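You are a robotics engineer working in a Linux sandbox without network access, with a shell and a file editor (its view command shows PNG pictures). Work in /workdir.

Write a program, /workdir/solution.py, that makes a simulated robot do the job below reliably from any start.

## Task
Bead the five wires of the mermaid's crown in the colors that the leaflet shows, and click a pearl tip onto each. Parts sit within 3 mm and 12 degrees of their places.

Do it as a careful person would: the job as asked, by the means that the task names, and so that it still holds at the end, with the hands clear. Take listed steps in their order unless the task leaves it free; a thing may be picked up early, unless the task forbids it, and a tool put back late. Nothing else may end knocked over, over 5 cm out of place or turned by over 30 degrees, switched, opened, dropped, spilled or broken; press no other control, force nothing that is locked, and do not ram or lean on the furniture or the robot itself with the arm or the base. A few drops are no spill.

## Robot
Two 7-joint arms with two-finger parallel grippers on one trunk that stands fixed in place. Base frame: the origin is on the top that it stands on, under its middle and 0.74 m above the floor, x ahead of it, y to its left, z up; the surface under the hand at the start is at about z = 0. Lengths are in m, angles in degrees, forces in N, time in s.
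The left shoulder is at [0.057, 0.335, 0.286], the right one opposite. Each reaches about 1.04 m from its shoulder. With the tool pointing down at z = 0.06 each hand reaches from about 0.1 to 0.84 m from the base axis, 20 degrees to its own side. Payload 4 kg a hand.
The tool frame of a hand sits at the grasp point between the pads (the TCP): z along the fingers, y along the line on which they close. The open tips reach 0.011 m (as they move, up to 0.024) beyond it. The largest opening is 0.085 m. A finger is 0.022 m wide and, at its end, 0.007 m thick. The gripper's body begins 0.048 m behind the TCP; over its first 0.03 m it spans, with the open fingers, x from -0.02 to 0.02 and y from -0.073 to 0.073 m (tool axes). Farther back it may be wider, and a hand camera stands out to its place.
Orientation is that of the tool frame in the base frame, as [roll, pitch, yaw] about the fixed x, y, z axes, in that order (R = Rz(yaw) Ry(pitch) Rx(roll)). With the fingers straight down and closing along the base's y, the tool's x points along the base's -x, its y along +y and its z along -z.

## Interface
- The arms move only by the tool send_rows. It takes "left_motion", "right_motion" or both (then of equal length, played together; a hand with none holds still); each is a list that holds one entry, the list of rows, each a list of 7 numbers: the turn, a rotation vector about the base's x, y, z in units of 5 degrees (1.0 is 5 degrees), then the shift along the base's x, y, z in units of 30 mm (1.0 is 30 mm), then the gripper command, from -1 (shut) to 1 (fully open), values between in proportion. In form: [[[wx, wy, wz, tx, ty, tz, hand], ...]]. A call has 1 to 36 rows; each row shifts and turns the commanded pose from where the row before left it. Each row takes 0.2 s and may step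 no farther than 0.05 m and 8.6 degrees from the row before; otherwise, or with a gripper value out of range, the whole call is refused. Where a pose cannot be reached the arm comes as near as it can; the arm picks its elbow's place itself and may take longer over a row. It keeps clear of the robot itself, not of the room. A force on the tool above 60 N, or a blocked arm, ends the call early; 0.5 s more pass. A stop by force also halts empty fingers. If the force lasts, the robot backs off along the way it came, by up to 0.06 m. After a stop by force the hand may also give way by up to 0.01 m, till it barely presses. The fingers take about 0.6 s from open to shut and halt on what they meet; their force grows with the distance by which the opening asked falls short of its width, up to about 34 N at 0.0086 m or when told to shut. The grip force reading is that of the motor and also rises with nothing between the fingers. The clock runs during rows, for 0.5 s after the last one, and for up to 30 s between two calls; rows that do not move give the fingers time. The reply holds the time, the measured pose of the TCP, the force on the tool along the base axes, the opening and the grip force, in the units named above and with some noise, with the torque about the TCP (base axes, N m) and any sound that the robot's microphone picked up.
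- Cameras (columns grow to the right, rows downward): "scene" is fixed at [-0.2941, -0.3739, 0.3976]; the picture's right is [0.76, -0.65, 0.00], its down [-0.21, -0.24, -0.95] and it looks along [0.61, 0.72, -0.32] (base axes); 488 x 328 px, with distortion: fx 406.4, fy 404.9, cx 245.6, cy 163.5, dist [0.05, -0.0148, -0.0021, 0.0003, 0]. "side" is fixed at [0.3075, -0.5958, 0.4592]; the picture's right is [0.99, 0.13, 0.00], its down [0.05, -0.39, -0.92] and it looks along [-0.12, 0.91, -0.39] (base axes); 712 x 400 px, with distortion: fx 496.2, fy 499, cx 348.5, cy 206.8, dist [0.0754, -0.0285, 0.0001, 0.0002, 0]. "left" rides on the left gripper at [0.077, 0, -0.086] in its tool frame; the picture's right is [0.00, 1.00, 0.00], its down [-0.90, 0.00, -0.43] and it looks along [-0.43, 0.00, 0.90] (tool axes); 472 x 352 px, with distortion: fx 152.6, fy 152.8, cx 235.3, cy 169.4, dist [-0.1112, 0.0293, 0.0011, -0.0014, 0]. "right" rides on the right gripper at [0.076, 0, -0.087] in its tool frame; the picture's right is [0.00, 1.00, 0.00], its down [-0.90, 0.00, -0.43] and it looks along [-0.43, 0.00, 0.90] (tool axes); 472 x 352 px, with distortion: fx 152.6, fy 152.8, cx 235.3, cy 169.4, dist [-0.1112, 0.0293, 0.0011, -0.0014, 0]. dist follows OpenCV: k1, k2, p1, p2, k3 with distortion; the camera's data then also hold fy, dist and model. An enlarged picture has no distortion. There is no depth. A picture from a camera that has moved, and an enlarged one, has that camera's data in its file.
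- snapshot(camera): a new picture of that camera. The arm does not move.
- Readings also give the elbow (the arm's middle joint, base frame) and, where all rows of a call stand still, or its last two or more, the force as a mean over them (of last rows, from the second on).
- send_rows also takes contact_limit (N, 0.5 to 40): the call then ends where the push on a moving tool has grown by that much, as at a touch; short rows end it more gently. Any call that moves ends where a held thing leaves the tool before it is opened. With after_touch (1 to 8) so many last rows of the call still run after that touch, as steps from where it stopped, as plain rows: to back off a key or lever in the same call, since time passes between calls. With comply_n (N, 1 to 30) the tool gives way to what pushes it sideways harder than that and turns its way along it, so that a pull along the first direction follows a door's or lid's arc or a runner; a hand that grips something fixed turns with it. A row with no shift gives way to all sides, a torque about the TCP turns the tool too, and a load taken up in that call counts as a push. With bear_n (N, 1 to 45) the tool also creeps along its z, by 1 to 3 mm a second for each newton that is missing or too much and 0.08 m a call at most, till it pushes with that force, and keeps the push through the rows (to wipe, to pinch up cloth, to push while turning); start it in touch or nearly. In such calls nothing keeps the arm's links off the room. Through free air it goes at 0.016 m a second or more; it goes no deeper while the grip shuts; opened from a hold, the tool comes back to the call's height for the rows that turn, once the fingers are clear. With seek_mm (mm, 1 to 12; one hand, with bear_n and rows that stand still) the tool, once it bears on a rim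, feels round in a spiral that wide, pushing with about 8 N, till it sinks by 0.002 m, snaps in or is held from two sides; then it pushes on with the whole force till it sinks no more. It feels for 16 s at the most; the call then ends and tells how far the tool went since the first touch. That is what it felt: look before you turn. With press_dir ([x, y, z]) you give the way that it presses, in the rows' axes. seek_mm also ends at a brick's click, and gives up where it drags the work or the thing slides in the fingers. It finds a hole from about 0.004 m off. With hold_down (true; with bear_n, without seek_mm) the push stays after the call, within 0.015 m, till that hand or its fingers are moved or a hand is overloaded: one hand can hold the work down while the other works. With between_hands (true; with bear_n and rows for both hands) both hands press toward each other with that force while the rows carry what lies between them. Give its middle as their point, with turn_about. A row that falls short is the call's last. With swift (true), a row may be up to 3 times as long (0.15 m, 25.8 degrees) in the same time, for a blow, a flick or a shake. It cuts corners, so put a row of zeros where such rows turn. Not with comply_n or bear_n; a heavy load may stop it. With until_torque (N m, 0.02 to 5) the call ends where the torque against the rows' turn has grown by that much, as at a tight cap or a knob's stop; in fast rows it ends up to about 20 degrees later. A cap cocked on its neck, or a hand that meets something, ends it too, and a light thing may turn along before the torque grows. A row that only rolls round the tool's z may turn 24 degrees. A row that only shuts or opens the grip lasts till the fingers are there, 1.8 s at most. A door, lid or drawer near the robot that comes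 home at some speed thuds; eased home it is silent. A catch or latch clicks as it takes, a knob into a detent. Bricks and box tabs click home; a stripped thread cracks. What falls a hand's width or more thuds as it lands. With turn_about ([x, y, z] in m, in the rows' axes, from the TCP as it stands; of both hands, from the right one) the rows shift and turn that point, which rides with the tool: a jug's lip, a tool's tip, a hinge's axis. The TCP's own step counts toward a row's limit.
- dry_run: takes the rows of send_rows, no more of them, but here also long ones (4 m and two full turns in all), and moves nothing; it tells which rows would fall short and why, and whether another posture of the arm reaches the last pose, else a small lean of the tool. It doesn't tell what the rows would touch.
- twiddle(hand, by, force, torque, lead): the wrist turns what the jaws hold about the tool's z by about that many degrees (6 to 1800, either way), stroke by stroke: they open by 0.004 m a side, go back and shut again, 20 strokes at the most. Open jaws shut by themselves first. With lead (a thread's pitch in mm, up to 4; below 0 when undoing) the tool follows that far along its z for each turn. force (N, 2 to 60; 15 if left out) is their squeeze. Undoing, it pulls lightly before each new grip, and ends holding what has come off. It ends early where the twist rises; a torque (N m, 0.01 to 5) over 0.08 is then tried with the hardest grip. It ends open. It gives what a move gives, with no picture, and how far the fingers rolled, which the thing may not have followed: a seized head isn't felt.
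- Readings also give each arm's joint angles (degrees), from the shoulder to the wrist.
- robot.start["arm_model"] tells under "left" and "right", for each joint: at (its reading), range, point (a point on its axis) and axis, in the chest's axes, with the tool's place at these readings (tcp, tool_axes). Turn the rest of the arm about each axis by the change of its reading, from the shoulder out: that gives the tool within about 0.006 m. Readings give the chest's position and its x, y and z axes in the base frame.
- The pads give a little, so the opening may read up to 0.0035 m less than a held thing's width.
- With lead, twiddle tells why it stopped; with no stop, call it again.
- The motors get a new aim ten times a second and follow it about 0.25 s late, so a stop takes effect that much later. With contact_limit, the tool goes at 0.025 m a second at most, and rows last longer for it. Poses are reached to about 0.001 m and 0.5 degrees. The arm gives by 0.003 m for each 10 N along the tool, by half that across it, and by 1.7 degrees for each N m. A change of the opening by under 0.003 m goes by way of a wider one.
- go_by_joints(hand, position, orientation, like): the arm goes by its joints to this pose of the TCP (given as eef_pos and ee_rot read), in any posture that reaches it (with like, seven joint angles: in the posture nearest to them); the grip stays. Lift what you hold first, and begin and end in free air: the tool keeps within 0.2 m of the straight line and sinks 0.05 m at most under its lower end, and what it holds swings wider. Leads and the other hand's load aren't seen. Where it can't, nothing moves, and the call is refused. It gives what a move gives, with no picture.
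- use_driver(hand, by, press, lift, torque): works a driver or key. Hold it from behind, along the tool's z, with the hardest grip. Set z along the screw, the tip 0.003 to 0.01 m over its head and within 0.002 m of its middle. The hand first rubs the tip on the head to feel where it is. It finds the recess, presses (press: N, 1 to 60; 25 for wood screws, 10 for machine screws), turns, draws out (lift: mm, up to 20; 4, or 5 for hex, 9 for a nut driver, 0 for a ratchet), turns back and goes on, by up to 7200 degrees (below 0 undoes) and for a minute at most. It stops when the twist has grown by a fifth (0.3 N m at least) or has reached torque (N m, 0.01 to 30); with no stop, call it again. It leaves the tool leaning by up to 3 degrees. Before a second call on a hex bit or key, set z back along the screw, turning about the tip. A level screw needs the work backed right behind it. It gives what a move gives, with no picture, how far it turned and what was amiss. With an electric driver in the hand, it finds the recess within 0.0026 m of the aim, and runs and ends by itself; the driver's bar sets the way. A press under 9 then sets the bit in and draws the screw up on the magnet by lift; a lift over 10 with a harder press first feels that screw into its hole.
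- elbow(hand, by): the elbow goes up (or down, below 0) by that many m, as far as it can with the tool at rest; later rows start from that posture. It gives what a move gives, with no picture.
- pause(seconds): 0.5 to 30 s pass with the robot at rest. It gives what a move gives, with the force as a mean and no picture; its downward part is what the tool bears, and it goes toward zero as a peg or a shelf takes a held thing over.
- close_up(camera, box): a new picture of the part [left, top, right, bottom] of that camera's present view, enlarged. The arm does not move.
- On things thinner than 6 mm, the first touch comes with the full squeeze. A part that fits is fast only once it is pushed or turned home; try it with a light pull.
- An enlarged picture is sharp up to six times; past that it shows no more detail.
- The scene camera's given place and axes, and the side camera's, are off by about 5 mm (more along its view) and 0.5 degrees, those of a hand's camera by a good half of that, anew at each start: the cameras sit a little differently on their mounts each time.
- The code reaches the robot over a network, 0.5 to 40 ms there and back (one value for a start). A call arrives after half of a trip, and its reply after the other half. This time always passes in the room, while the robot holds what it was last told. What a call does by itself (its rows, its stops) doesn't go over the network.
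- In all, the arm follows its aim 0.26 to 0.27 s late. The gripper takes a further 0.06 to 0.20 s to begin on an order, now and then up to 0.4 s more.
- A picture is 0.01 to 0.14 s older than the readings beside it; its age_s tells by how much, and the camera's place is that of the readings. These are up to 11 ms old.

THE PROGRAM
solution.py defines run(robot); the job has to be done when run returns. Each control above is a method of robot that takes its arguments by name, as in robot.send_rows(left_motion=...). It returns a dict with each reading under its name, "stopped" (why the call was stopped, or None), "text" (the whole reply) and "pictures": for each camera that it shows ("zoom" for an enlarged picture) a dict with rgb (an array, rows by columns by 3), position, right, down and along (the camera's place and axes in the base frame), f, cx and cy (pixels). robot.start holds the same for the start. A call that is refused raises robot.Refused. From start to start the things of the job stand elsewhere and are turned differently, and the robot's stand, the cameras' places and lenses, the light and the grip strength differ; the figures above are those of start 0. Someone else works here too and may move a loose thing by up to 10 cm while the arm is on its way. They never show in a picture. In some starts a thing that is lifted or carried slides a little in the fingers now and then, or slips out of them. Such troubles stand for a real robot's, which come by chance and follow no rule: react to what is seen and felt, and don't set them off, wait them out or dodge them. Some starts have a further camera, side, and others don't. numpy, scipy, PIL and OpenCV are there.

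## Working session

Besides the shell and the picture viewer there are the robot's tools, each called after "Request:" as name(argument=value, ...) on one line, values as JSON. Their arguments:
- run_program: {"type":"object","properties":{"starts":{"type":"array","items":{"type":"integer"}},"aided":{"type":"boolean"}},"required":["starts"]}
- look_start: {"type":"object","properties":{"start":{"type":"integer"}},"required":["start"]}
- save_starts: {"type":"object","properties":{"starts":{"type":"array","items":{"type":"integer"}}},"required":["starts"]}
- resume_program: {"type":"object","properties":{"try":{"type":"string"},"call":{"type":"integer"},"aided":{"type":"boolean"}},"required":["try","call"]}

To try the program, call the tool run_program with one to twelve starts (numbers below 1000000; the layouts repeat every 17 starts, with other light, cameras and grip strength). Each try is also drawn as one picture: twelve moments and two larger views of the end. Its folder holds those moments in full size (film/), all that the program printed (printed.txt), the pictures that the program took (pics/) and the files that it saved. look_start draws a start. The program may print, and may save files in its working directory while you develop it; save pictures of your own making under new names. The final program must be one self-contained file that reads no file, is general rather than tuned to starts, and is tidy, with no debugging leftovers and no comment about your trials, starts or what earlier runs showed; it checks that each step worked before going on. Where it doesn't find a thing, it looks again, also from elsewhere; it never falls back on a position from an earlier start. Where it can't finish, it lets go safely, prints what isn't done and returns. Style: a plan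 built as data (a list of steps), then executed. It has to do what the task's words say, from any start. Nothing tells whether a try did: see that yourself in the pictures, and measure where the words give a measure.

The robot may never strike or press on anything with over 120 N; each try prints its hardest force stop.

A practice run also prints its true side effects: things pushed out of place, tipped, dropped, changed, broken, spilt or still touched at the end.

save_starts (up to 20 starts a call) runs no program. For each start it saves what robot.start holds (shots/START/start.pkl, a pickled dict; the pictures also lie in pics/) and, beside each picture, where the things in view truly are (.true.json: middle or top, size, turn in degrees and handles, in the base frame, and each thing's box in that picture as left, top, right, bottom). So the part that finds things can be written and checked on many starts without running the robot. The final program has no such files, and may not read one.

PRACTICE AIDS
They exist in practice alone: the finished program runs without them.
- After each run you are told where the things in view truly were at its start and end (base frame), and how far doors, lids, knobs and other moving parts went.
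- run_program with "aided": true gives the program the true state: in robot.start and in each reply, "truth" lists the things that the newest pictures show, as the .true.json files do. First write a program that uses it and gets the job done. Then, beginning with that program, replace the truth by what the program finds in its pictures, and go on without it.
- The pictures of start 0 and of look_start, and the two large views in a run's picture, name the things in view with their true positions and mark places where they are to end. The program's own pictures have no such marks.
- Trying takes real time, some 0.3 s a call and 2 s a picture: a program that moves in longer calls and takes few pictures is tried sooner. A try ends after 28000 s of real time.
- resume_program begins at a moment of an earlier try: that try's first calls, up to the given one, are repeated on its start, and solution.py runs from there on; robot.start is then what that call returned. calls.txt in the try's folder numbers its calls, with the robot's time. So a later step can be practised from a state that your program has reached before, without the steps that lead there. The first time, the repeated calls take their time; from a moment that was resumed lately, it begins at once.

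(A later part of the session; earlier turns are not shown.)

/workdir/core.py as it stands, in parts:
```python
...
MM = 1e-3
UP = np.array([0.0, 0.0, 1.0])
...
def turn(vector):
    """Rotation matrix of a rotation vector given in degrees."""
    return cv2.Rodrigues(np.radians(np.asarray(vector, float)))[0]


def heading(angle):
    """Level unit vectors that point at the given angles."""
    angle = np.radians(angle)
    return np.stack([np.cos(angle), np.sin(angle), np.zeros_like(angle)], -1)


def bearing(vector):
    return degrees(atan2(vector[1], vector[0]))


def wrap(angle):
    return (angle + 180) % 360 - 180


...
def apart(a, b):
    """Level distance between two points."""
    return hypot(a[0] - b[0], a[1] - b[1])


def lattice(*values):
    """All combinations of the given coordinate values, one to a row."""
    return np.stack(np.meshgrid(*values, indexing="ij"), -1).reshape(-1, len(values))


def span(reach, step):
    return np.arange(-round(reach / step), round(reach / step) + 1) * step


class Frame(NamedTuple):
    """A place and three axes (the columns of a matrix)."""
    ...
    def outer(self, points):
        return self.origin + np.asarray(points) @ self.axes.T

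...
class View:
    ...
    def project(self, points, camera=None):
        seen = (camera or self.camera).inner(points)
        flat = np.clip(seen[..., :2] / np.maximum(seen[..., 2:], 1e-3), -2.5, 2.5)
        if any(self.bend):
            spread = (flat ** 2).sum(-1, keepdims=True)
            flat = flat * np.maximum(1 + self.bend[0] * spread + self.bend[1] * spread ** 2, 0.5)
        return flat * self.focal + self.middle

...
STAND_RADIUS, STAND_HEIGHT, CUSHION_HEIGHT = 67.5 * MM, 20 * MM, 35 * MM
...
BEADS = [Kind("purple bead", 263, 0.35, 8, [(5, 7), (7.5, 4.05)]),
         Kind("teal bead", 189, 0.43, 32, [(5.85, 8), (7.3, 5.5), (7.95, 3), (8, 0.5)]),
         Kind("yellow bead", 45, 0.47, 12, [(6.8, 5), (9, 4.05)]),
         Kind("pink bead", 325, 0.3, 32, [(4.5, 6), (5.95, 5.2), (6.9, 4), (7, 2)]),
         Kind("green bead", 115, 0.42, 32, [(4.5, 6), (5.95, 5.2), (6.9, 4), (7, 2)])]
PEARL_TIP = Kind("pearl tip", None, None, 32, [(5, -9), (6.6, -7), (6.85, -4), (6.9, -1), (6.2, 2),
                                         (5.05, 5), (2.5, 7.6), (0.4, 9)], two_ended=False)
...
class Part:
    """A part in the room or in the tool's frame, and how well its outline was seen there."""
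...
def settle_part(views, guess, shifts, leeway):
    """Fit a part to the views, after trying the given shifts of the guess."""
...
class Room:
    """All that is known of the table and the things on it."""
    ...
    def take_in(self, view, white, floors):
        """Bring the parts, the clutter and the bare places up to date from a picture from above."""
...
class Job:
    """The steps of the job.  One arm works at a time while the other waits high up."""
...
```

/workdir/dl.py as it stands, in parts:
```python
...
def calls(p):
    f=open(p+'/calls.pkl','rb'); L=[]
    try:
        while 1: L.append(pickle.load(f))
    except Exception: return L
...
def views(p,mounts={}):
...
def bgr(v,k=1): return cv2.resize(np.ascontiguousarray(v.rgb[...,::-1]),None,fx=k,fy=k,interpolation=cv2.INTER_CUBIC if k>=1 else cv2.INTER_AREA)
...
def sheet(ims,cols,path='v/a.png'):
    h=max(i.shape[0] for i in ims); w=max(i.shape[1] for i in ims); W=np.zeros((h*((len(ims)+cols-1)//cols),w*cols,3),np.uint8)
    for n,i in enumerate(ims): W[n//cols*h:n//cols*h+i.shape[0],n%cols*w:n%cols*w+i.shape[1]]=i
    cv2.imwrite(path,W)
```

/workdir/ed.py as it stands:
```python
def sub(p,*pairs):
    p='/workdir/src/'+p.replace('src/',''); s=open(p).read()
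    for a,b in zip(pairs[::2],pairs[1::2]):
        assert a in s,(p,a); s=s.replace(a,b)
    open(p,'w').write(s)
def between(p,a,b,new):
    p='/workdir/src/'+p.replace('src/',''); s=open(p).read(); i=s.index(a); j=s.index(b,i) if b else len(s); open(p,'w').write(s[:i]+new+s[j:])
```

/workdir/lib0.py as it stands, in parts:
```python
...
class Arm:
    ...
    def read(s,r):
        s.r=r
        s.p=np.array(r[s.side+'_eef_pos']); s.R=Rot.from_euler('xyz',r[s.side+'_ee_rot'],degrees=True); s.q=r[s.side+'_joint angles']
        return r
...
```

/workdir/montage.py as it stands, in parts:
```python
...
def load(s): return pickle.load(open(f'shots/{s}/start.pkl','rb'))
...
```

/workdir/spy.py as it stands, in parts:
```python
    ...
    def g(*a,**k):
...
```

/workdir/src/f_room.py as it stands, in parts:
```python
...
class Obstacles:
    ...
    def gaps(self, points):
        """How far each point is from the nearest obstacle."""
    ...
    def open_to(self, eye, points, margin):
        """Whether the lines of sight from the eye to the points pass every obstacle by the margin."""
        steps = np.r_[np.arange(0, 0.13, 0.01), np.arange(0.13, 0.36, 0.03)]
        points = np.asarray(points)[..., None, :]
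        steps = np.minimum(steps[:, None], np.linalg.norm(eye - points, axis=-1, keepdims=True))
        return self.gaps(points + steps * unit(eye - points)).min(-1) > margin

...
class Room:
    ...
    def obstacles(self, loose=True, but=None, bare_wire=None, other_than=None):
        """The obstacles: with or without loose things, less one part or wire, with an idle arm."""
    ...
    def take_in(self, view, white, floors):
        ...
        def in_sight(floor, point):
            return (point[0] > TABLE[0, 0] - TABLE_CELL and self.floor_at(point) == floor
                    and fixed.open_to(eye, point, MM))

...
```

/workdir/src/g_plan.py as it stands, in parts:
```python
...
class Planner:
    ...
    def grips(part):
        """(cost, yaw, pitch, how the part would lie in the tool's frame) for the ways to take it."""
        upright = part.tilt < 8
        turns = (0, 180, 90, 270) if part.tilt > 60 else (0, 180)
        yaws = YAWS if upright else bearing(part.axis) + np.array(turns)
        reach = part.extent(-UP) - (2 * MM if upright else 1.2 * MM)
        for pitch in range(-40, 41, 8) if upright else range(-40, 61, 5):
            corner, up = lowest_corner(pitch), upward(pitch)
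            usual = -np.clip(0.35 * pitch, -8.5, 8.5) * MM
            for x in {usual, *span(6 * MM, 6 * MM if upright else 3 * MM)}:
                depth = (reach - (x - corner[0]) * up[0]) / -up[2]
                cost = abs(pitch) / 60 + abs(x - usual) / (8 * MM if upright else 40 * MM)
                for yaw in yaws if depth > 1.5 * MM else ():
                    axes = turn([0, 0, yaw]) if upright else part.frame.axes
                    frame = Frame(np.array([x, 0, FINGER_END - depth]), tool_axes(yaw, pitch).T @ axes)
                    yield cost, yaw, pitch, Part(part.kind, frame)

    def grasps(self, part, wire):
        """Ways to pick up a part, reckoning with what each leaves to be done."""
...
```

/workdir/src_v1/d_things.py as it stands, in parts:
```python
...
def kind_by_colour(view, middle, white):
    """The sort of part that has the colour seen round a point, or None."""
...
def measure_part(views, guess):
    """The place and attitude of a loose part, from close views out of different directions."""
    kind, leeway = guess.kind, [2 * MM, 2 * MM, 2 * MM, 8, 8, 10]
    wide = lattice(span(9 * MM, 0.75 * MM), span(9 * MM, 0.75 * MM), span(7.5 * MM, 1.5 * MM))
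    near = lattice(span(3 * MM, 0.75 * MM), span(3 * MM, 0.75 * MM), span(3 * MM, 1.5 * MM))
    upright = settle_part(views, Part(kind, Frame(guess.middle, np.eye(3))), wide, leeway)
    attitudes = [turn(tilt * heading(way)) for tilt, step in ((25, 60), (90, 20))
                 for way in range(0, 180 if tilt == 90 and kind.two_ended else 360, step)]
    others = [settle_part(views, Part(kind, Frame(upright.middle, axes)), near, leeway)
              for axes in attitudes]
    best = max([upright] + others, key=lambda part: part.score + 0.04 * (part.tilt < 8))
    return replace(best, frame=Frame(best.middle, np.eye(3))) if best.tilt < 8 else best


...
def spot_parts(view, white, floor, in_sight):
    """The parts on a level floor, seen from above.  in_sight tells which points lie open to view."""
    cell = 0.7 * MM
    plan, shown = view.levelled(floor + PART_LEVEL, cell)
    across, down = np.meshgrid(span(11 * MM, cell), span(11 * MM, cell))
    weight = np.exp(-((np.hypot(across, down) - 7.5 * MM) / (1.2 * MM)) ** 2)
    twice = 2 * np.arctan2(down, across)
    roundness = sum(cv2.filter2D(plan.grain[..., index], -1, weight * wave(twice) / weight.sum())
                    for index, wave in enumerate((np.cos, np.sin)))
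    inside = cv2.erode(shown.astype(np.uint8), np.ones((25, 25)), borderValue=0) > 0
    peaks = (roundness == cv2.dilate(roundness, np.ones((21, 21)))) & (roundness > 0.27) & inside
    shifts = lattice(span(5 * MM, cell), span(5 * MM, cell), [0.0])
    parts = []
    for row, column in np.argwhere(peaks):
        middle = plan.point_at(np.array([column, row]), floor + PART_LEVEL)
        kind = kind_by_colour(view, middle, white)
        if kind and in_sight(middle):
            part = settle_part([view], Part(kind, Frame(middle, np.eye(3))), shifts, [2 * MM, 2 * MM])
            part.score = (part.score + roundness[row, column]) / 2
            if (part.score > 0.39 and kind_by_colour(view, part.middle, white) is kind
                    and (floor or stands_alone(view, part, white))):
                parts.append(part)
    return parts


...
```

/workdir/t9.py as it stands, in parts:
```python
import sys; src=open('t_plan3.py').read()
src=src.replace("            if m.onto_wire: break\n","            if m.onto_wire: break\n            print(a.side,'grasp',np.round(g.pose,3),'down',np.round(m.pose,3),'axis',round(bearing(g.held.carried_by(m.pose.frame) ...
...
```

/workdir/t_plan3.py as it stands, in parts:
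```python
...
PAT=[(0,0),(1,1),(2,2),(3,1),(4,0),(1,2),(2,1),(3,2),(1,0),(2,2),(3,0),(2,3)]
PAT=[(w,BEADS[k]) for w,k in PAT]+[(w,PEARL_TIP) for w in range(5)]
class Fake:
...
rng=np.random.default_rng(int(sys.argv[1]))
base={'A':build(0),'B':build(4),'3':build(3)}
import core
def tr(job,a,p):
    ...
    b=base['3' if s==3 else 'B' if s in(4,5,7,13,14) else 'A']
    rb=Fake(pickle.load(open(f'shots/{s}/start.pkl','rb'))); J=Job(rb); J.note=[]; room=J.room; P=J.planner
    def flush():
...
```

```bash
cd /workdir; sed -n '278,314p;392,412p' runs/013_start7/out.txt | cut -c1-210
```

```text
[383 607s] mount ======== pink bead wire 2
[386 616s]    swing_to l (0.119 -0.199 0.150 y-90 p45) elbow 9 q[77, 27, -1, 129, 18, -22, -8] want [78, 27, 0, 129, 20, -23, -10]
[388 618s]    travel l (0.135 -0.278 0.055 y270 p45) elbow 6 q[78, 46, 0, 116, 16, -29, -6]
[391 623s]    travel l (0.165 -0.344 0.089 y15 p-30) elbow 6 q[70, 66, 6, 42, -36, 79, -72]
[392 623s]    measure_part 2 views pink bead at [ 136.5 -348.5    5.6] ax [0. 0. 1.] s0.69 tilt 0 moved [-0.7 -0.1 -2.4] truth pink bead err [-0.5 -0.5 -0.4]
[393] DRY left hand would fall short: row 6 (row 6: the arm would meet the robot's body; short by 0.006 m and 2.0 degrees; no clear posture reaches the last pose from here)
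[394] DRY left hand would fall short: row 6 (row 6: the arm would meet the robot's body; short by 0.004 m and 2.0 degrees; no clear posture reaches the last pose from here)
[394 623s]    travel NO ROUTE (0.137 -0.348 0.058 y0 p-24) from l (0.165 -0.344 0.089 y15 p-30) elbow 6 q[70, 66, 6, 42, -36, 79, -72]
[395] DRY left hand would fall short: row 6 (row 6: the arm would meet the robot's body; short by 0.01 m and 4.0 degrees; no clear posture reaches the last pose from here)
[396] DRY left hand would fall short: row 6 (row 6: the arm would meet the robot's body; short by 0.006 m and 4.0 degrees; no clear posture reaches the last pose from here)
[396 623s]    travel NO ROUTE (0.139 -0.347 0.058 y30 p-24) from l (0.165 -0.344 0.089 y15 p-30) elbow 6 q[70, 66, 6, 42, -36, 79, -72]
[397] DRY left hand would fall short: row 6, 7 (row 6: the arm would meet the robot's body; short by 0.004 m and 2.0 degrees; no clear posture reaches the last pose from here)
[398] DRY left hand would fall short: row 7 (row 7: the arm would meet the robot's body; short by 0.005 m and 5.0 degrees; no clear posture reaches the last pose from here)
[400 629s]    swing_to l (0.175 -0.419 0.150 y30 p-40) elbow 9 q[66, 70, 0, 25, -40, 81, -90] want [66, 70, 0, 26, -40, 80, -90]
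[401] DRY left hand would fall short: row 9 (row 9: the arm would meet the robot's body; short by 0.014 m and 0.0 degrees; no clear posture reaches the last pose from here)
[401 629s]    travel NO ROUTE (0.142 -0.345 0.057 y30 p-40) from l (0.175 -0.419 0.150 y30 p-40) elbow 9 q[66, 70, 0, 25, -40, 81, -90]
[402] DRY left hand would fall short: row 11, 12 (row 11: the arm would meet the robot's body; short by 0.003 m and 0.0 degrees; no clear posture reaches the last pose from here)
[403 631s]    swing_to l (0.172 -0.418 0.150 y45 p-40) elbow 6 q[67, 59, 0, 50, -43, 60, -92] want [67, 59, 0, 51, -43, 60, -92]
[404] DRY left hand would fall short: row 9 (row 9: the arm would meet the robot's body; short by 0.016 m and 0.0 degrees; no clear posture reaches the last pose from here)
[404 631s]    travel NO ROUTE (0.141 -0.344 0.057 y45 p-40) from l (0.172 -0.418 0.150 y45 p-40) elbow 6 q[67, 59, 0, 50, -43, 60, -92]
[405 641s]    swing_to l (0.175 -0.419 0.150 y210 p40) elbow 8 q[65, 70, -2, 25, -37, 80, 89] want [66, 70, 0, 26, -40, 80, 89]
[406] DRY left hand would fall short: row 9 (row 9: the arm would meet the robot's body; short by 0.013 m and 0.0 degrees; no clear posture reaches the last pose from here)
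[406 641s]    travel NO ROUTE (0.142 -0.345 0.057 y210 p40) from l (0.175 -0.419 0.150 y210 p40) elbow 8 q[65, 70, -2, 25, -37, 80, 89]
[408 647s]    travel l (0.411 0.255 0.659 y-12 p45) elbow 52 q[35, -16, 11, 69, 11, 82, -8]
[409] DRY right hand would fall short: row 25 (row 25: the arm would meet the robot's body; short by 0.027 m and 4.0 degrees; no clear posture reaches the last pose from here)
[410] DRY right hand would fall short: row 25, 27 (row 25: the arm would meet the robot's body; short by 0.026 m and 4.0 degrees; no clear posture reaches the last pose from here)
[411 651s]    swing_to r (0.219 -0.320 0.150 y30 p-40) elbow 10 q[18, 27, 0, 123, 7, 69, 6] want [18, 27, 0, 123, 8, 69, 6]
[412] DRY right hand would fall short: row 9 (row 9: the arm would meet the robot's body; short by 0.01 m and 0.0 degrees; no clear posture reaches the last pose from here)
[412 651s]    travel NO ROUTE (0.142 -0.345 0.057 y30 p-40) from r (0.219 -0.320 0.150 y30 p-40) elbow 10 q[18, 27, 0, 123, 7, 69, 6]
[414 655s]    travel r (0.420 -0.332 0.661 y-0 p45) elbow 22 q[7, -15, 4, 68, 3, 81, -2]
[415] DRY left hand would fall short: row 28, 29, 30 (row 28: the arm would meet the robot's body; short by 0.009 m and 1.0 degrees; no clear posture reaches the last pose from here)
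[415 655s]    travel NO ROUTE (0.141 -0.344 0.057 y225 p40) from l (0.411 0.255 0.659 y-12 p45) elbow 52 q[35, -16, 11, 69, 11, 82, -8]
[415 655s] !! take_first Mishap('there is no clear way to the pink bead')
[415 655s] recover 
[417 657s]    travel l (0.413 0.255 0.660 y-12 p45) elbow 55 q[36, -16, 11, 69, 11, 82, -8]
[419 660s]    travel r (0.197 -0.346 0.348 y0 p-0) elbow 50 q[7, -25, 7, 116, 3, 88, 0]
[421 660s]    survey ['gr', 'gr', 'gr', 'pe', 'pe', 'pe', 'pe', 'pe', 'pi']
[500 770s] mount ======== pink bead wire 2
[502 774s]    travel r (0.419 -0.329 0.659 y0 p45) elbow 19 q[7, -15, 3, 69, 3, 81, -2]
[504 782s]    swing_to l (0.120 -0.198 0.150 y-90 p45) elbow 10 q[78, 27, -1, 129, 17, -23, -8] want [78, 27, 0, 129, 20, -23, -10]
[506 784s]    travel l (0.135 -0.277 0.056 y270 p45) elbow 9 q[77, 46, 0, 116, 17, -28, -6]
[509 789s]    travel l (0.162 -0.346 0.086 y15 p-30) elbow 11 q[70, 66, 6, 41, -36, 79, -73]
[510 789s]    measure_part 2 views pink bead at [ 136.7 -348.1    6. ] ax [0. 0. 1.] s0.71 tilt 0 moved [-0.3  0.  -2. ] truth pink bead err [-0.3 -0.1  0. ]
[511] DRY left hand would fall short: row 6 (row 6: the arm would meet the robot's body; short by 0.004 m and 2.0 degrees; no clear posture reaches the last pose from here)
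[513 792s]    travel l (0.139 -0.347 0.077 y1 p-24) elbow 6 q[74, 71, 7, 30, -30, 87, -68]
[513 792s]    take_first the pink bead: cost 3.27 (0.137 -0.348 0.028 y0 p-24) w24 wire=False
[516 797s]    feel_towards lim 4 touch False off [0.5 0.4 3.7] F[-0.1, -0.3, 0.2] 
[517 798s]    set_width 0.0 -> 13.8
[519 799s]    measure_held pink bead at [ 9.4 -0.  24.2] ax [-0.42  0.02 -0.91] s0.65 change [-0.2 -0.  -0.1] truth pink bead err [0.2 0.4 0.1]
[521 803s]    travel l (0.280 -0.058 0.147 y-30 p-25) elbow 10 q[56, 44, 6, 76, -13, 83, -17]
[521 803s]    take_first put down the pink bead: cost 1.11 (0.279 -0.059 0.108 y330 p-25) w21 wire=True
[522 803s]    measure_held pink bead at [ 9.4  0.  24.2] ax [-0.41  0.02 -0.91] s0.62 change [0.  0.1 0. ] truth pink bead err [-0.1  0.1  0.1]
[523 803s]    track_crown ok [328.1 -67.8] az 170.1 shown 0.66 rel 0.66 moved [-0.  -0.8] 0.1
[525 808s]    feel_towards lim 6 touch False off [0.7 0.7 0.4] F[-0.9, 0.5, 1.8] 
[526 810s]    set_width 21.1 -> 21.1
[527 811s]    put_on True probe [0. 0.]
        on wire pink bead at [278.5 -58.7  82.1] ax [-0.02  0.01  1.  ] s0.81 off [0.7 0.3 0.2] truth pink bead err [-0.5 -0.7  0.1]
[528 811s]    sits_on True
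```

```bash
cd /workdir; sed -n '470,585p' runs/013_start7/out.txt | grep -v 'travel\|swing_to' | cut -c1-200; for s in 0 4 7 9 16; do tail -n1 runs/013_start$s/out.txt; done
```

```text
[592 902s] mount ======== pearl tip wire 3
[598 909s]    measure_part 2 views pearl tip at [361.8  33.7   6.8] ax [-0.11 -0.99 -0.08] s0.80 tilt 94 moved [-1.2  0.4 -1.2] truth pearl tip err [-0.2 -0.3 -0.2]
[600 923s]    take_first the pearl tip: cost 5.61 (0.362 0.031 0.027 y-97 p-15) w24 wire=False
[601 926s]    feel_towards lim 4 touch False off [0.2 0.9 0.1] F[-0.1, 0.9, 2.1] 
[602 928s]    set_width 0.0 -> 13.0
[604 930s]    measure_held pearl tip at [ 3.4  0.3 20.3] ax [ 0.98  0.01 -0.21] s0.65 change [-0.4  0.3  0.1] truth pearl tip err [ 0.2  0.1 -0.3]
[609 942s]    take_first put down the pearl tip: cost 4.99 (0.400 0.019 0.021 y270 p62) w24 wire=False
[610 942s]    measure_held pearl tip at [ 3.4  0.3 20.3] ax [ 0.98 -0.   -0.22] s0.70 change [-0.  -0.1 -0. ] truth pearl tip err [ 0.1 -0.4  0.5]
[612 945s]    feel_towards lim 3 touch False off [-1.   0.4 -0.2] F[0.0, -0.4, -0.6] 
[613 948s]    feel_towards lim 3 touch True off [0.  0.3 2.1] F[1.0, 0.5, 1.5] 
[614 949s]    set_width 23.8 -> 23.6
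[624 966s]    measure_part 2 views pearl tip at [400.8  11.5  14.6] ax [ 0.48 -0.27  0.83] s0.39 tilt 34 moved [ 0.7 11.1  0. ] truth pearl tip err [ 5.8 -7.5  8.6]
[627 970s]    measure_part 3 views pearl tip at [399.8  12.9  12.6] ax [ 0.51 -0.27  0.82] s0.34 tilt 35 moved [-0.3 12.6 -2. ] truth pearl tip err [ 4.8 -6.1  6.6]
[627 970s] !! inspect Mishap('the pearl tip is not where it was')
[627 970s] recover 
[632 975s]    survey ['gr', 'gr', 'gr', 'pe', 'pe']
[632 975s] mount ======== pearl tip wire 3
[638 983s]    measure_part 2 views pearl tip at [395.1  17.    9.3] ax [0. 0. 1.] s0.48 tilt 0 moved [-0.9  0.3  1.3] truth pearl tip err [ 0.1 -2.   3.3]
[641 986s]    measure_part 3 views pearl tip at [395.6  15.2  11.5] ax [0. 0. 1.] s0.40 tilt 0 moved [-0.4 -1.5  3.5] truth pearl tip err [ 0.6 -3.8  5.5]
[641 986s] !! inspect Mishap('the pearl tip is not where it was')
[641 986s] recover 
[646 994s]    survey ['gr', 'gr', 'gr', 'pe', 'pe']
[646 994s] mount ======== pearl tip wire 3
[652 1002s]    measure_part 2 views pearl tip at [395.3  16.7   9.5] ax [0. 0. 1.] s0.50 tilt 0 moved [-0.1 -1.2  1.5] truth pearl tip err [ 0.3 -2.3  3.5]
[655 1005s]    measure_part 3 views pearl tip at [395.6  15.7  10.9] ax [0. 0. 1.] s0.45 tilt 0 moved [ 0.1 -2.2  2.9] truth pearl tip err [ 0.6 -3.3  4.9]
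[657 1011s]    take_first the pearl tip: cost 0.41 (0.396 0.016 0.028 y315 p0) w24 wire=False
[659 1016s]    feel_towards lim 4 touch False off [-1.3 -0.5  1.4] F[-0.4, 0.7, -0.8] 
[660 1017s]    set_width 0.0 -> 15.3
[662 1019s]    measure_held pearl tip at [-0.   0.5 18.4] ax [ 0.04 -0.03 -1.  ] s0.51 change [-0.6  0.5 -0. ] truth pearl tip err [ 0.3 -2.7  3.3]
[664 1023s]    take_first put down the pearl tip: cost 0.31 (0.282 -0.089 0.107 y285 p2) w21 wire=True
[665 1023s]    measure_held pearl tip at [ 0.6  0.1 18.5] ax [ 0.15 -0.1  -0.98] s0.46 change [ 0.6 -0.5  0.1] truth pearl tip err [-0.4 -2.8  4.2]
[666 1023s]    track_crown ok [327.8 -68.1] az 167.6 shown 0.74 rel 0.70 moved [ 0.1 -0.3] 0.3
[668 1031s]    feel_towards lim 14 touch True off [ 0.  -0.7 21.3] F[-0.7, 1.5, 1.5] 
[669 1034s]    feel_towards lim 24 touch True off [-0.2 -2.1 18.9] F[0.1, 1.1, 0.3] 
[670 1035s]    set_width 21.0 -> 21.3
[671 1037s]    put_on True probe [0. 0.]
        on wire pearl tip at [280.3 -91.6  87.8] ax [-0.   -0.02  1.  ] s0.27 off [-1.5 -1.5 -1. ] truth purple bead err [ 0.3  2.4 14.8]
[675 1039s]    track_crown UNCLEAR [326.  -68.5] az 170.6 shown 0.87 rel 0.36 moved [-1.8 -0.4] 3.0
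        on wire pearl tip at [280.4 -91.8  88. ] ax [ 0.   -0.03  1.  ] s0.36 off [-1.4 -1.6 -0.9] truth purple bead err [ 0.4  2.2 15. ]
[679 1044s]    track_crown ok [325.1 -68.8] az 170.7 shown 0.81 rel 0.72 moved [-2.6 -0.7] 3.0
        on wire pearl tip at [282.  -94.2  87.3] ax [-0.01 -0.02  1.  ] s0.26 off [ 1.7 -0.9 -1.6] truth purple bead err [ 2.  -0.2 14.3]
[680 1044s]    sits_on False
[680 1044s] !! mount Mishap('the pearl tip is not on wire 4')
[680 1044s] recover 
[684 1047s]    survey ['gr', 'gr', 'gr', 'pe', 'pe', 'pu', 'ye']
[684 1047s] mount ======== pearl tip wire 3
        on wire pearl tip at [282.2 -94.6  87.3] ax [0.01 0.01 1.  ] s0.77 off [ 1.9 -1.3 -1.6] truth purple bead err [ 2.2 -0.6 14.3]
[688 1050s]    track_crown ok [325.1 -68.8] az 170.6 shown 0.78 rel 0.73 moved [-0.  -0.1] -0.0
        on wire pearl tip at [279.  -93.6  87.2] ax [-0.02 -0.01  1.  ] s0.20 off [-1.3 -0.3 -1.7] truth purple bead err [-1.   0.4 14.2]
[692 1054s]    track_crown ok [324.7 -68.8] az 170.5 shown 1.00 rel 0.74 moved [-0.4  0.1] -0.1
        on wire pearl tip at [280.7 -92.1  87.9] ax [ 0.01 -0.01  1.  ] s0.32 off [ 0.9  1.  -1. ] truth purple bead err [ 0.7  1.9 14.9]
[693 1054s]    sits_on False
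[701 1068s]    measure_part 2 views pearl tip at [297.6 -86.1  40.4] ax [0.7  0.72 0.05] s0.77 tilt 87 moved [ 1.1  2.7 -2.6] truth pearl tip err [ 0.6 -0.1 -0.6]
[701 1068s] !! take_first Mishap('there is no clear way to the pearl tip')
[701 1068s] recover 
[705 1073s]    survey ['gr', 'gr', 'gr', 'pe', 'pe', 'pu', 'ye']
[705 1073s] mount ======== pearl tip wire 3
        on wire pearl tip at [281.7 -93.8  87.3] ax [-0.01 -0.02  1.  ] s0.48 off [ 1.8 -0.7 -1.6] truth purple bead err [ 1.7  0.2 14.3]
[709 1077s]    track_crown ok [325.5 -68.9] az 170.3 shown 0.72 rel 0.60 moved [ 0.8 -0.1] -0.2
        on wire pearl tip at [282.1 -93.7  87.3] ax [-0.    0.01  1.  ] s0.09 off [ 1.6 -0.6 -1.5] truth purple bead err [ 2.1  0.3 14.3]
[713 1080s]    track_crown ok [325.  -67.8] az 170.9 shown 0.73 rel 0.46 moved [-0.5  1.1] 0.5
        on wire pearl tip at [280.8 -91.6  87.5] ax [0.01 0.   1.  ] s0.25 off [ 0.5  0.8 -1.4] truth purple bead err [ 0.8  2.4 14.5]
[714 1080s]    sits_on False
[720 1089s]    measure_part 2 views pearl tip at [ 442.8 -326.1    8.3] ax [0. 0. 1.] s0.73 tilt 0 moved [-0.  -0.4  0.3] truth pearl tip err [-0.2 -0.1 -0.7]
[722 1095s]    take_first the pearl tip: cost 0.95 (0.443 -0.326 0.025 y60 p0) w24 wire=False
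[724 1099s]    feel_towards lim 4 touch False off [-1.5 -0.  -1. ] F[0.3, 0.5, -0.2] 
[725 1101s]    set_width 0.0 -> 13.2
[727 1103s]    measure_held pearl tip at [ 0.8  0.1 16.1] ax [ 0.01  0.   -1.  ] s0.48 change [0.1 0.1 0.1] truth pearl tip err [-0.1  0.  -0.5]
[731 1110s]    take_first put down the pearl tip: cost 0.49 (0.280 -0.093 0.105 y90 p1) w21 wire=True
[732 1110s]    measure_held pearl tip at [ 0.8  0.2 16.2] ax [ 0.03  0.   -1.  ] s0.60 change [0. 0. 0.] truth pearl tip err [-0.  -0.3 -0.9]
[733 1110s]    track_crown ok [325.  -68.6] az 170.5 shown 0.72 rel 0.58 moved [ 0.  -0.7] -0.4
[735] heard: snap
[735 1117s]    feel_towards lim 14 touch True off [-0.6  0.2 16.8] F[0.9, -0.3, 1.2] SNAP
[736 1118s]    set_width 20.8 -> 20.4
[737 1120s]    put_on True probe [0. 0.]
        on wire pearl tip at [279.9 -92.5  87.8] ax [-0.    0.01  1.  ] s0.79 off [-0.2  0.4 -1.1] truth pearl tip err [-0.1 -0.5 -1.2]
[738 1120s]    sits_on True
[738 1120s] mount ======== pearl tip wire 4
[744 1129s]    measure_part 2 views pearl tip at [297.9 -85.9  40.7] ax [0.68 0.74 0.01] s0.87 tilt 90 moved [ 2.2  2.1 -2.3] truth pearl tip err [ 0.9  0.1 -0.3]
END calls 518 sim 848.6 wall 1254.7488 cpu 126.8014 MB 146
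END calls 499 sim 766.9 wall 1151.8836 cpu 96.3593 MB 154
END calls 846 sim 1238.3 wall 1775.5136 cpu 198.2974 MB 155
END calls 519 sim 831.4 wall 1263.5305 cpu 125.2988 MB 153
END calls 526 sim 861.4 wall 1276.0337 cpu 138.2716 MB 146
```

```bash
cd /workdir; cat > t_see.py <<'E'
from dl import *
import sys
run=sys.argv[1]; ids=list(map(int,sys.argv[2:]))
V,A,C=views('runs/'+run); ims=[]
for v in V:
    if v.call in ids:
        T=C[v.call][2].get('truth') or []
        T=T if isinstance(T,list) else T.get('things',[])
        print(v.call,np.round(v.pose,3),[(t['name'],t['centre'],t.get('tilt')) for t in T if 'centre' in t][:3])
        im=bgr(v,472/v.rgb.shape[1]); cv2.putText(im,str(v.call),(5,20),0,.6,(0,0,255),2); ims.append(im)
sheet(ims,3)
E
python t_see.py 013_start7 610 620 621 622 623 624 627 652 655 662 665
```

```text
610 [  0.4     0.018   0.05  269.666  62.4  ] [('purple bead', [0.326, -0.017, 0.047], 1), ('teal bead', [0.295, -0.029, 0.048], 0), ('yellow bead', [0.279, -0.057, 0.045], 0)]
621 [  0.392   0.017   0.096 -74.9     0.   ] [('purple bead', [0.326, -0.017, 0.047], 1), ('teal bead', [0.295, -0.029, 0.048], 0), ('yellow bead', [0.279, -0.057, 0.045], 0)]
624 [  0.419  -0.02    0.096 -45.1   -30.   ] [('purple bead', [0.326, -0.017, 0.047], 1), ('teal bead', [0.295, -0.029, 0.048], 0), ('yellow bead', [0.279, -0.057, 0.045], 0)]
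627 [  0.405  -0.004   0.099  -0.248 -15.1  ] [('purple bead', [0.326, -0.017, 0.047], 1), ('teal bead', [0.295, -0.029, 0.048], 0), ('yellow bead', [0.279, -0.057, 0.045], 0)]
652 [  0.394   0.013   0.093 -75.174 -14.8  ] [('purple bead', [0.326, -0.017, 0.047], 1), ('teal bead', [0.295, -0.029, 0.048], 0), ('yellow bead', [0.279, -0.057, 0.045], 0)]
655 [  0.379  -0.004   0.088 239.799 -30.101] [('purple bead', [0.326, -0.017, 0.047], 1), ('teal bead', [0.295, -0.029, 0.048], 0), ('yellow bead', [0.279, -0.057, 0.045], 0)]
662 [  0.396   0.017   0.058 -45.001  -0.1  ] [('purple bead', [0.326, -0.017, 0.047], 1), ('teal bead', [0.295, -0.029, 0.048], 0), ('yellow bead', [0.279, -0.057, 0.045], 0)]
665 [  0.282  -0.088   0.132 -74.908   2.4  ] [('purple bead', [0.326, -0.017, 0.047], 1), ('teal bead', [0.295, -0.029, 0.048], 0), ('yellow bead', [0.279, -0.057, 0.045], 0)]
```

View /workdir/v/a.png

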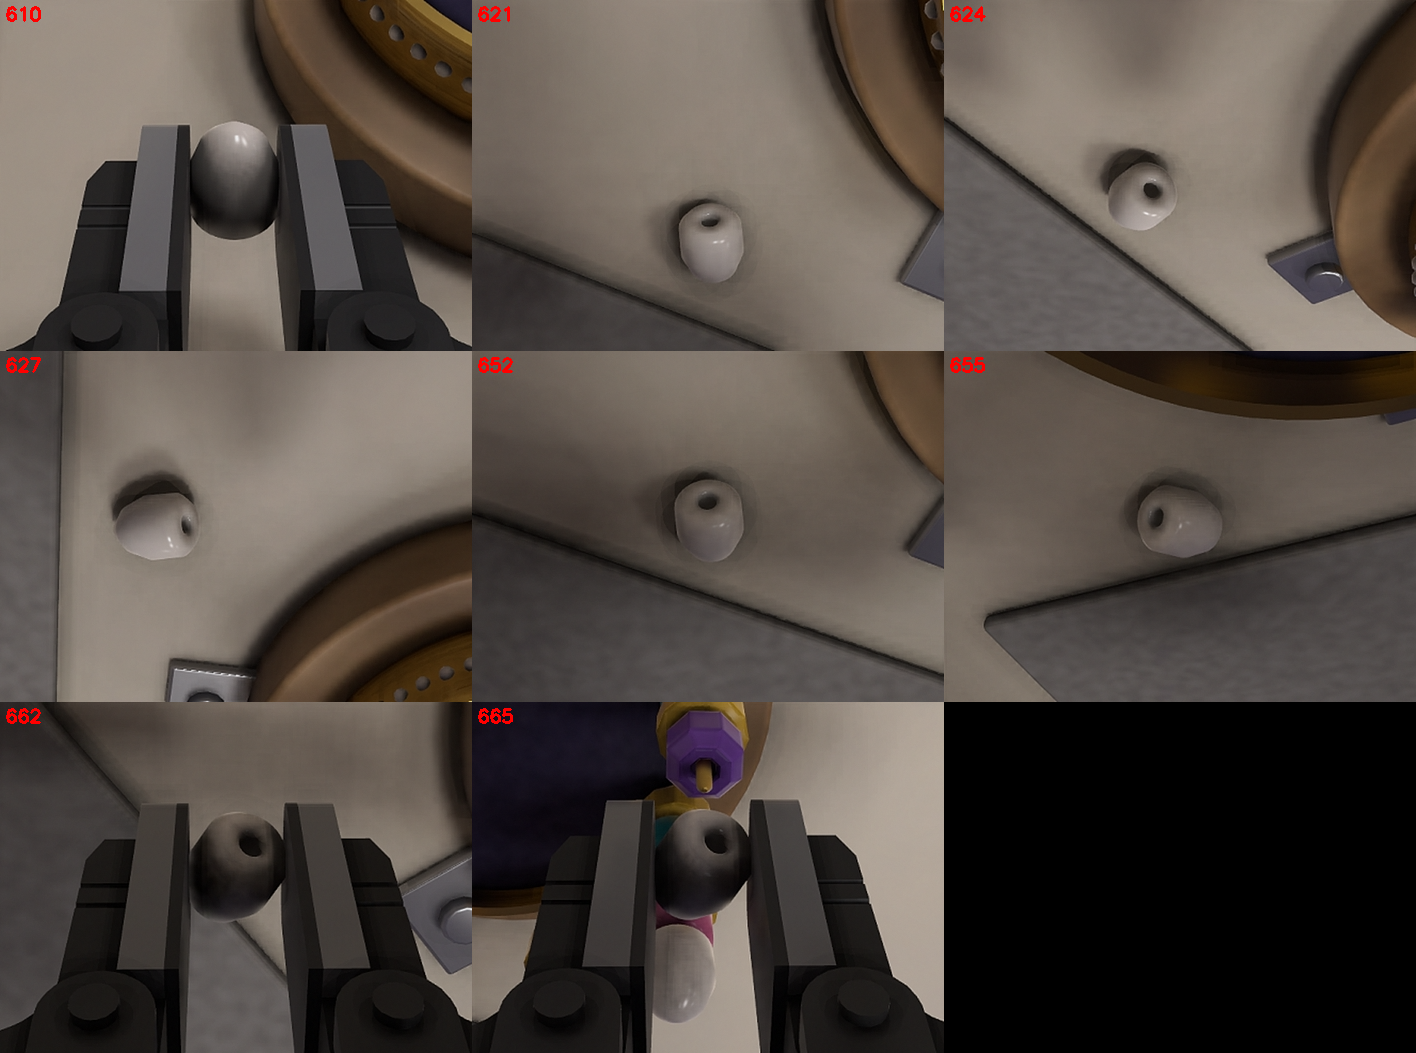

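```bash
cd /workdir; cat > t10.py <<'E'
from dl import *
import re,glob,collections
D=collections.defaultdict(list)
for f in glob.glob('runs/01[23]_start*/out.txt'):
    k=None
    for l in open(f):
        m=re.search(r'take_first the (\w+).*w(\d+)',l)
        if m: k=m[1]
        m=re.search(r'set_width 0.0 -> ([\d.]+)',l)
        if m: D[k].append(float(m[1]))
for k,v in D.items(): print(k,np.percentile(v,[0,5,25,50,75,95,100]).round(1))
C=calls('runs/013_start7')
for i in (621,701):
  T=C[i][2]['truth']; T=T if isinstance(T,list) else T['things']
  print([(t['centre'],t.get('tilt')) for t in T if 'pearl' in t['name']])
E
python t10.py; grep 'measure_crown' runs/013_start7/out.txt; python t_see.py 013_start7 683 684 701 >/dev/null
```

```text
purple [14.6 14.6 14.7 14.8 15.  15.2 16.2]
teal [ 0.1 15.2 15.5 15.6 15.7 15.9 16.4]
yellow [17.4 17.5 17.6 17.8 18.  18.1 18.1]
pink [13.4 13.5 13.8 14.1 14.2 14.2 14.2]
pearl [ 0.  12.9 13.  13.2 13.4 13.8 15.3]
[([0.295, -0.029, 0.089], 4), ([0.278, -0.057, 0.096], 0), ([0.395, 0.019, 0.006], 109), ([0.443, -0.326, 0.009], 0)]
[([0.29, -0.031, 0.089], 3), ([0.274, -0.06, 0.096], 0), ([0.297, -0.086, 0.041], 88), ([0.443, -0.326, 0.009], 0)]
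[39 73s]    measure_crown [326.1 -67.4  40. ] az 170.9 s0.85 mount [-3.07  0.69 -1.09  0.1   0.32  0.32]
[80 124s]    measure_crown [326.1 -67.5  39.9] az 170.9 s0.78 mount [ 2.23 -1.35 -3.69 -0.06  0.04  0.06]
```

View /workdir/v/a.png

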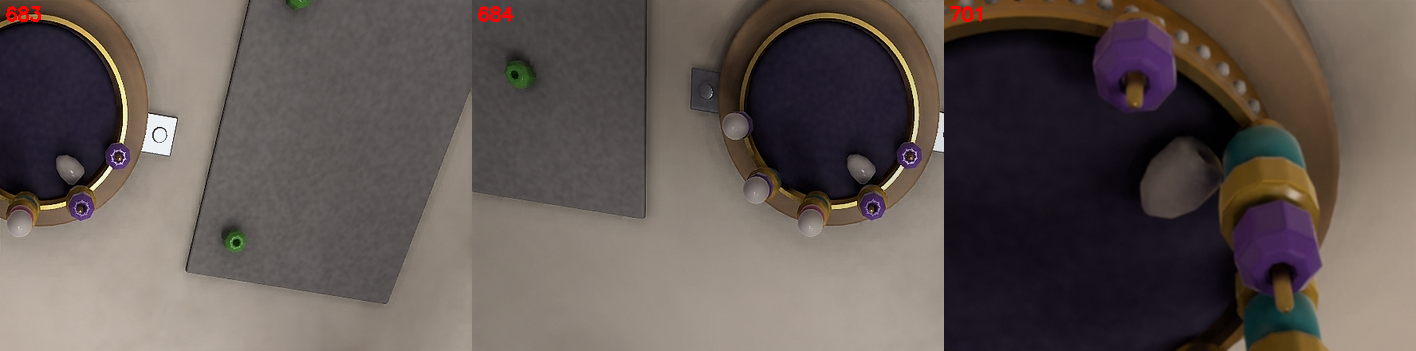

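```bash
cd /workdir; cat > t11.py <<'E'
from dl import *
M={'left':np.array([-3.07,.69,-1.09,.1,.32,.32])*([1e-3]*3+[1]*3),'right':np.array([2.23,-1.35,-3.69,-.06,.04,.06])*([1e-3]*3+[1]*3)}
V,A,C=views('runs/013_start7',M)
room=Room((A['left'],A['right'])); room.crown=Frame(np.array([.3251,-.0688,.04]),turn([0,0,170.7]))
P,T,Y,K=BEADS[:4]
room.stacks=[[P,PEARL_TIP],[T,Y,P,PEARL_TIP],[Y,T,Y,K,PEARL_TIP],[T,Y,P],[P]]
for v in V:
    if v.call in(683,684):
        room.parts=[]; room.take_in(v,A[v.side].white,(0.0,STAND_HEIGHT,CUSHION_HEIGHT))
        for p in room.parts: print(v.call,p.kind.name,p.middle,round(p.score,2),round(apart(p.middle,room.crown.origin),3),v.project(p.middle))
for v in V:
    if v.call==621: a=v
    if v.call==624: b=v
    if v.call==652: c=v
import time
for vs in ([a,b],[b,c]):
  for tilt in (90,110,135):
    t=time.time();near = lattice(span(3 * MM, 0.75 * MM), span(3 * MM, 0.75 * MM), span(3 * MM, 1.5 * MM))
    r=max((settle_part(vs,Part(PEARL_TIP,Frame(np.array([.3955,.017,.0085]),turn(tilt*heading(w)))),near,[2*MM]*3+[8,8,10]) for w in range(0,360,20)),key=lambda p:p.score)
    print(tilt,r.middle,round(r.tilt),round(r.score,2),round(time.time()-t,2))
E
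python t11.py
```

```text
683 green bead [ 0.248  -0.2001  0.008 ] 0.6 0.152 [234.0883 240.2048]
683 pearl tip [ 0.2966 -0.0887  0.043 ] 0.58 0.035 [ 70.829  170.9447]
683 purple bead [ 0.2857 -0.0797  0.043 ] 0.39 0.041 [ 56.133  189.9217]
684 green bead [0.3486 0.1206 0.008 ] 0.6 0.191 [47.1675 74.3309]
684 pearl tip [ 0.2966 -0.0888  0.043 ] 0.59 0.035 [390.0542 170.2776]
684 yellow bead [ 0.2763 -0.0405  0.028 ] 0.42 0.056 [314.0498 201.6227]
90 [0.3953 0.0139 0.0067] 88 0.46 0.42
110 [0.3947 0.0189 0.0063] 108 0.71 0.53
135 [0.3948 0.0184 0.005 ] 131 0.44 0.58
90 [0.3956 0.0138 0.0071] 87 0.5 0.58
110 [0.3947 0.0189 0.0063] 109 0.73 0.45
135 [0.3946 0.0156 0.0059] 141 0.44 0.48
```

```bash
cd /workdir; python - <<'E'
from ed import *
sub('d_things.py','''    attitudes = [turn(tilt * heading(way)) for tilt, step in ((25, 60), (90, 20))
                 for way in range(0, 180 if tilt == 90 and kind.two_ended else 360, step)]
''','''    tilts = [(25, 60), (55, 30), (90, 20)] + ([] if kind.two_ended else [(110, 20), (135, 30)])
    attitudes = [turn(tilt * heading(way)) for tilt, step in tilts for way in range(0, 360, step)]
''','''        if kind and in_sight(middle):
''','''        if kind:
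''','''            if (part.score > 0.39 and kind_by_colour(view, part.middle, white) is kind
''','''            if (part.score > 0.39 and in_sight(part.middle) and kind_by_colour(view, part.middle, white) is kind
''')
sub('f_room.py','''                    and fixed.open_to(eye, point, MM))''','''                    and fixed.gaps(point) > 5 * MM and fixed.open_to(eye, point, MM))''')
sub('g_plan.py','''if part.tilt > 60 else (0, 180)''','''if abs(part.tilt - 90) < 12 else (0, 180)''')
E
./mk.sh; python t11.py | head -5; cat > t_drop.py <<'E'
import sys; src=open('t_plan3.py').read(); exec(src[:src.index('import core')])
s=int(sys.argv[2]); b=base['3' if s==3 else 'B' if s in(4,5,7,13,14) else 'A']
rb=Fake(pickle.load(open(f'shots/{s}/start.pkl','rb'))); J=Job(rb); room=J.room; P=J.planner
room.leaflet,room.wall,room.crown,room.coloured,room.bare=b.leaflet,b.wall,b.crown,b.coloured,b.bare
out=[]
for n in range(int(sys.argv[3])):
    st=rng.integers(5,17); room.stacks=[[k for w,k in PAT[:st] if w==i] for i in range(5)]; w,k=PAT[st]
    lying=rng.random()<.6; r0=k.radius
    while 1:
        zone=rng.choice(3,p=[.6,.15,.25]); r=[rng.uniform(0.025,0.0496-r0),0.0524+r0,0.0675+r0+rng.uniform(0,.008)][zone]; ang=rng.uniform(-100,100)
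        m=room.crown.outer(r*heading(ang)); fl=[.035,.02,0][zone]; m[2]=fl+(r0 if lying else k.height/2)
        room.parts=[]
        if room.obstacles().gaps(m*[1,1,0]+UP*(fl+.008))>r0-.001: break
    part=Part(k,Frame(m,turn(90*heading(rng.uniform(0,360))) if lying else np.eye(3))); room.parts=[part]
    t=time.time(); g=next(P.grasps(part,w),None)
    out.append((zone,lying,g is not None)); 
    if not g or time.time()-t>20: print(st,k.name[:4],'zone',zone,'r%.0f a%.0f'%(r*1e3,ang),'lying' if lying else 'up','rel %.0f'%wrap(bearing(part.axis)-171-ang),g and round(g.cost,1),round(time.time()-t),flush=True)
o=np.array(out)
for z in range(3):
    for l in (0,1): x=o[(o[:,0]==z)&(o[:,1]==l),2]; print(z,l,x.sum(),len(x))
E
(timeout 500 python t_drop.py 1 0 50 > v/p1.txt 2>&1 &) ; timeout 500 python t_drop.py 2 4 50 > v/p2.txt 2>&1; sleep 30; cat v/p1.txt v/p2.txt
```

```text
683 green bead [ 0.248  -0.2001  0.008 ] 0.6 0.152 [234.0883 240.2048]
683 pearl tip [ 0.2966 -0.0887  0.043 ] 0.58 0.035 [ 70.829  170.9447]
683 purple bead [ 0.2857 -0.0797  0.043 ] 0.39 0.041 [ 56.133  189.9217]
684 green bead [0.3486 0.1206 0.008 ] 0.6 0.191 [47.1675 74.3309]
684 pearl tip [ 0.2966 -0.0888  0.043 ] 0.59 0.035 [390.0542 170.2776]
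10 purp zone 0 r41 a-15 up rel -156 None 1
11 pink zone 0 r35 a51 up rel 138 None 1
15 pear zone 2 r78 a-73 lying rel -43 None 0
5 yell zone 0 r37 a64 lying rel -79 None 1
14 pear zone 2 r75 a71 lying rel -22 None 1
13 pear zone 0 r34 a-15 up rel -156 None 1
11 pink zone 1 r59 a-58 lying rel 96 None 0
7 yell zone 0 r29 a40 lying rel 106 None 1
6 teal zone 0 r28 a-37 lying rel -111 None 0
16 pear zone 0 r39 a54 lying rel -126 None 0
9 yell zone 0 r35 a-24 up rel -147 None 1
13 pear zone 2 r78 a-26 lying rel -64 None 0
12 pear zone 0 r35 a58 lying rel -101 None 1
15 pear zone 0 r28 a-69 lying rel -8 None 1
13 pear zone 0 r30 a-42 lying rel 177 None 0
13 pear zone 0 r33 a-37 lying rel 143 None 1
11 pink zone 0 r32 a75 lying rel 175 None 1
14 pear zone 0 r27 a23 lying rel 87 None 1
16 pear zone 0 r30 a11 lying rel -93 None 1
14 pear zone 0 r32 a24 lying rel 165 None 0
11 pink zone 1 r59 a-90 up rel -81 None 1
10 purp zone 2 r77 a65 lying rel -57 None 0
8 purp zone 2 r76 a25 lying rel 144 None 0
16 pear zone 0 r33 a-57 lying rel 77 None 0
0 0 12 16
0 1 5 18
1 0 0 1
1 1 0 1
2 0 5 5
2 1 4 9
15 pear zone 2 r79 a46 lying rel 121 None 0
8 purp zone 0 r36 a-70 lying rel -35 None 1
13 pear zone 1 r59 a-22 lying rel -172 None 1
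13 pear zone 0 r29 a36 lying rel 9 None 1
12 pear zone 0 r36 a-12 lying rel 73 None 1
14 pear zone 0 r26 a-9 lying rel 71 None 1
14 pear zone 0 r28 a-77 lying rel -176 None 1
9 yell zone 0 r32 a24 up rel 165 None 1
14 pear zone 0 r31 a-22 up rel -149 None 2
8 purp zone 0 r38 a-63 lying rel -34 None 1
6 teal zone 1 r60 a24 up rel 165 None 2
14 pear zone 0 r38 a10 up rel 179 None 2
10 purp zone 0 r33 a25 lying rel -37 None 1
16 pear zone 0 r37 a83 lying rel -78 None 1
13 pear zone 0 r28 a-64 lying rel 90 None 0
12 pear zone 0 r26 a-28 lying rel 159 None 0
6 teal zone 0 r36 a-29 lying rel 1 None 1
6 teal zone 2 r77 a-49 lying rel -155 None 1
12 pear zone 2 r77 a-16 lying rel -149 None 0
13 pear zone 0 r31 a67 lying rel 157 None 0
6 teal zone 0 r30 a-79 lying rel -16 None 1
9 yell zone 0 r27 a37 lying rel -162 None 1
14 pear zone 2 r80 a69 lying rel -93 None 1
7 yell zone 0 r36 a22 lying rel 129 None 1
13 pear zone 0 r36 a-63 lying rel 83 None 1
13 pear zone 0 r41 a-56 up rel -115 None 1
7 yell zone 1 r61 a-61 up rel -110 None 1
14 pear zone 2 r76 a17 lying rel 156 None 1
0 0 7 11
0 1 5 21
1 0 0 2
1 1 0 1
2 0 6 6
2 1 4 9
```

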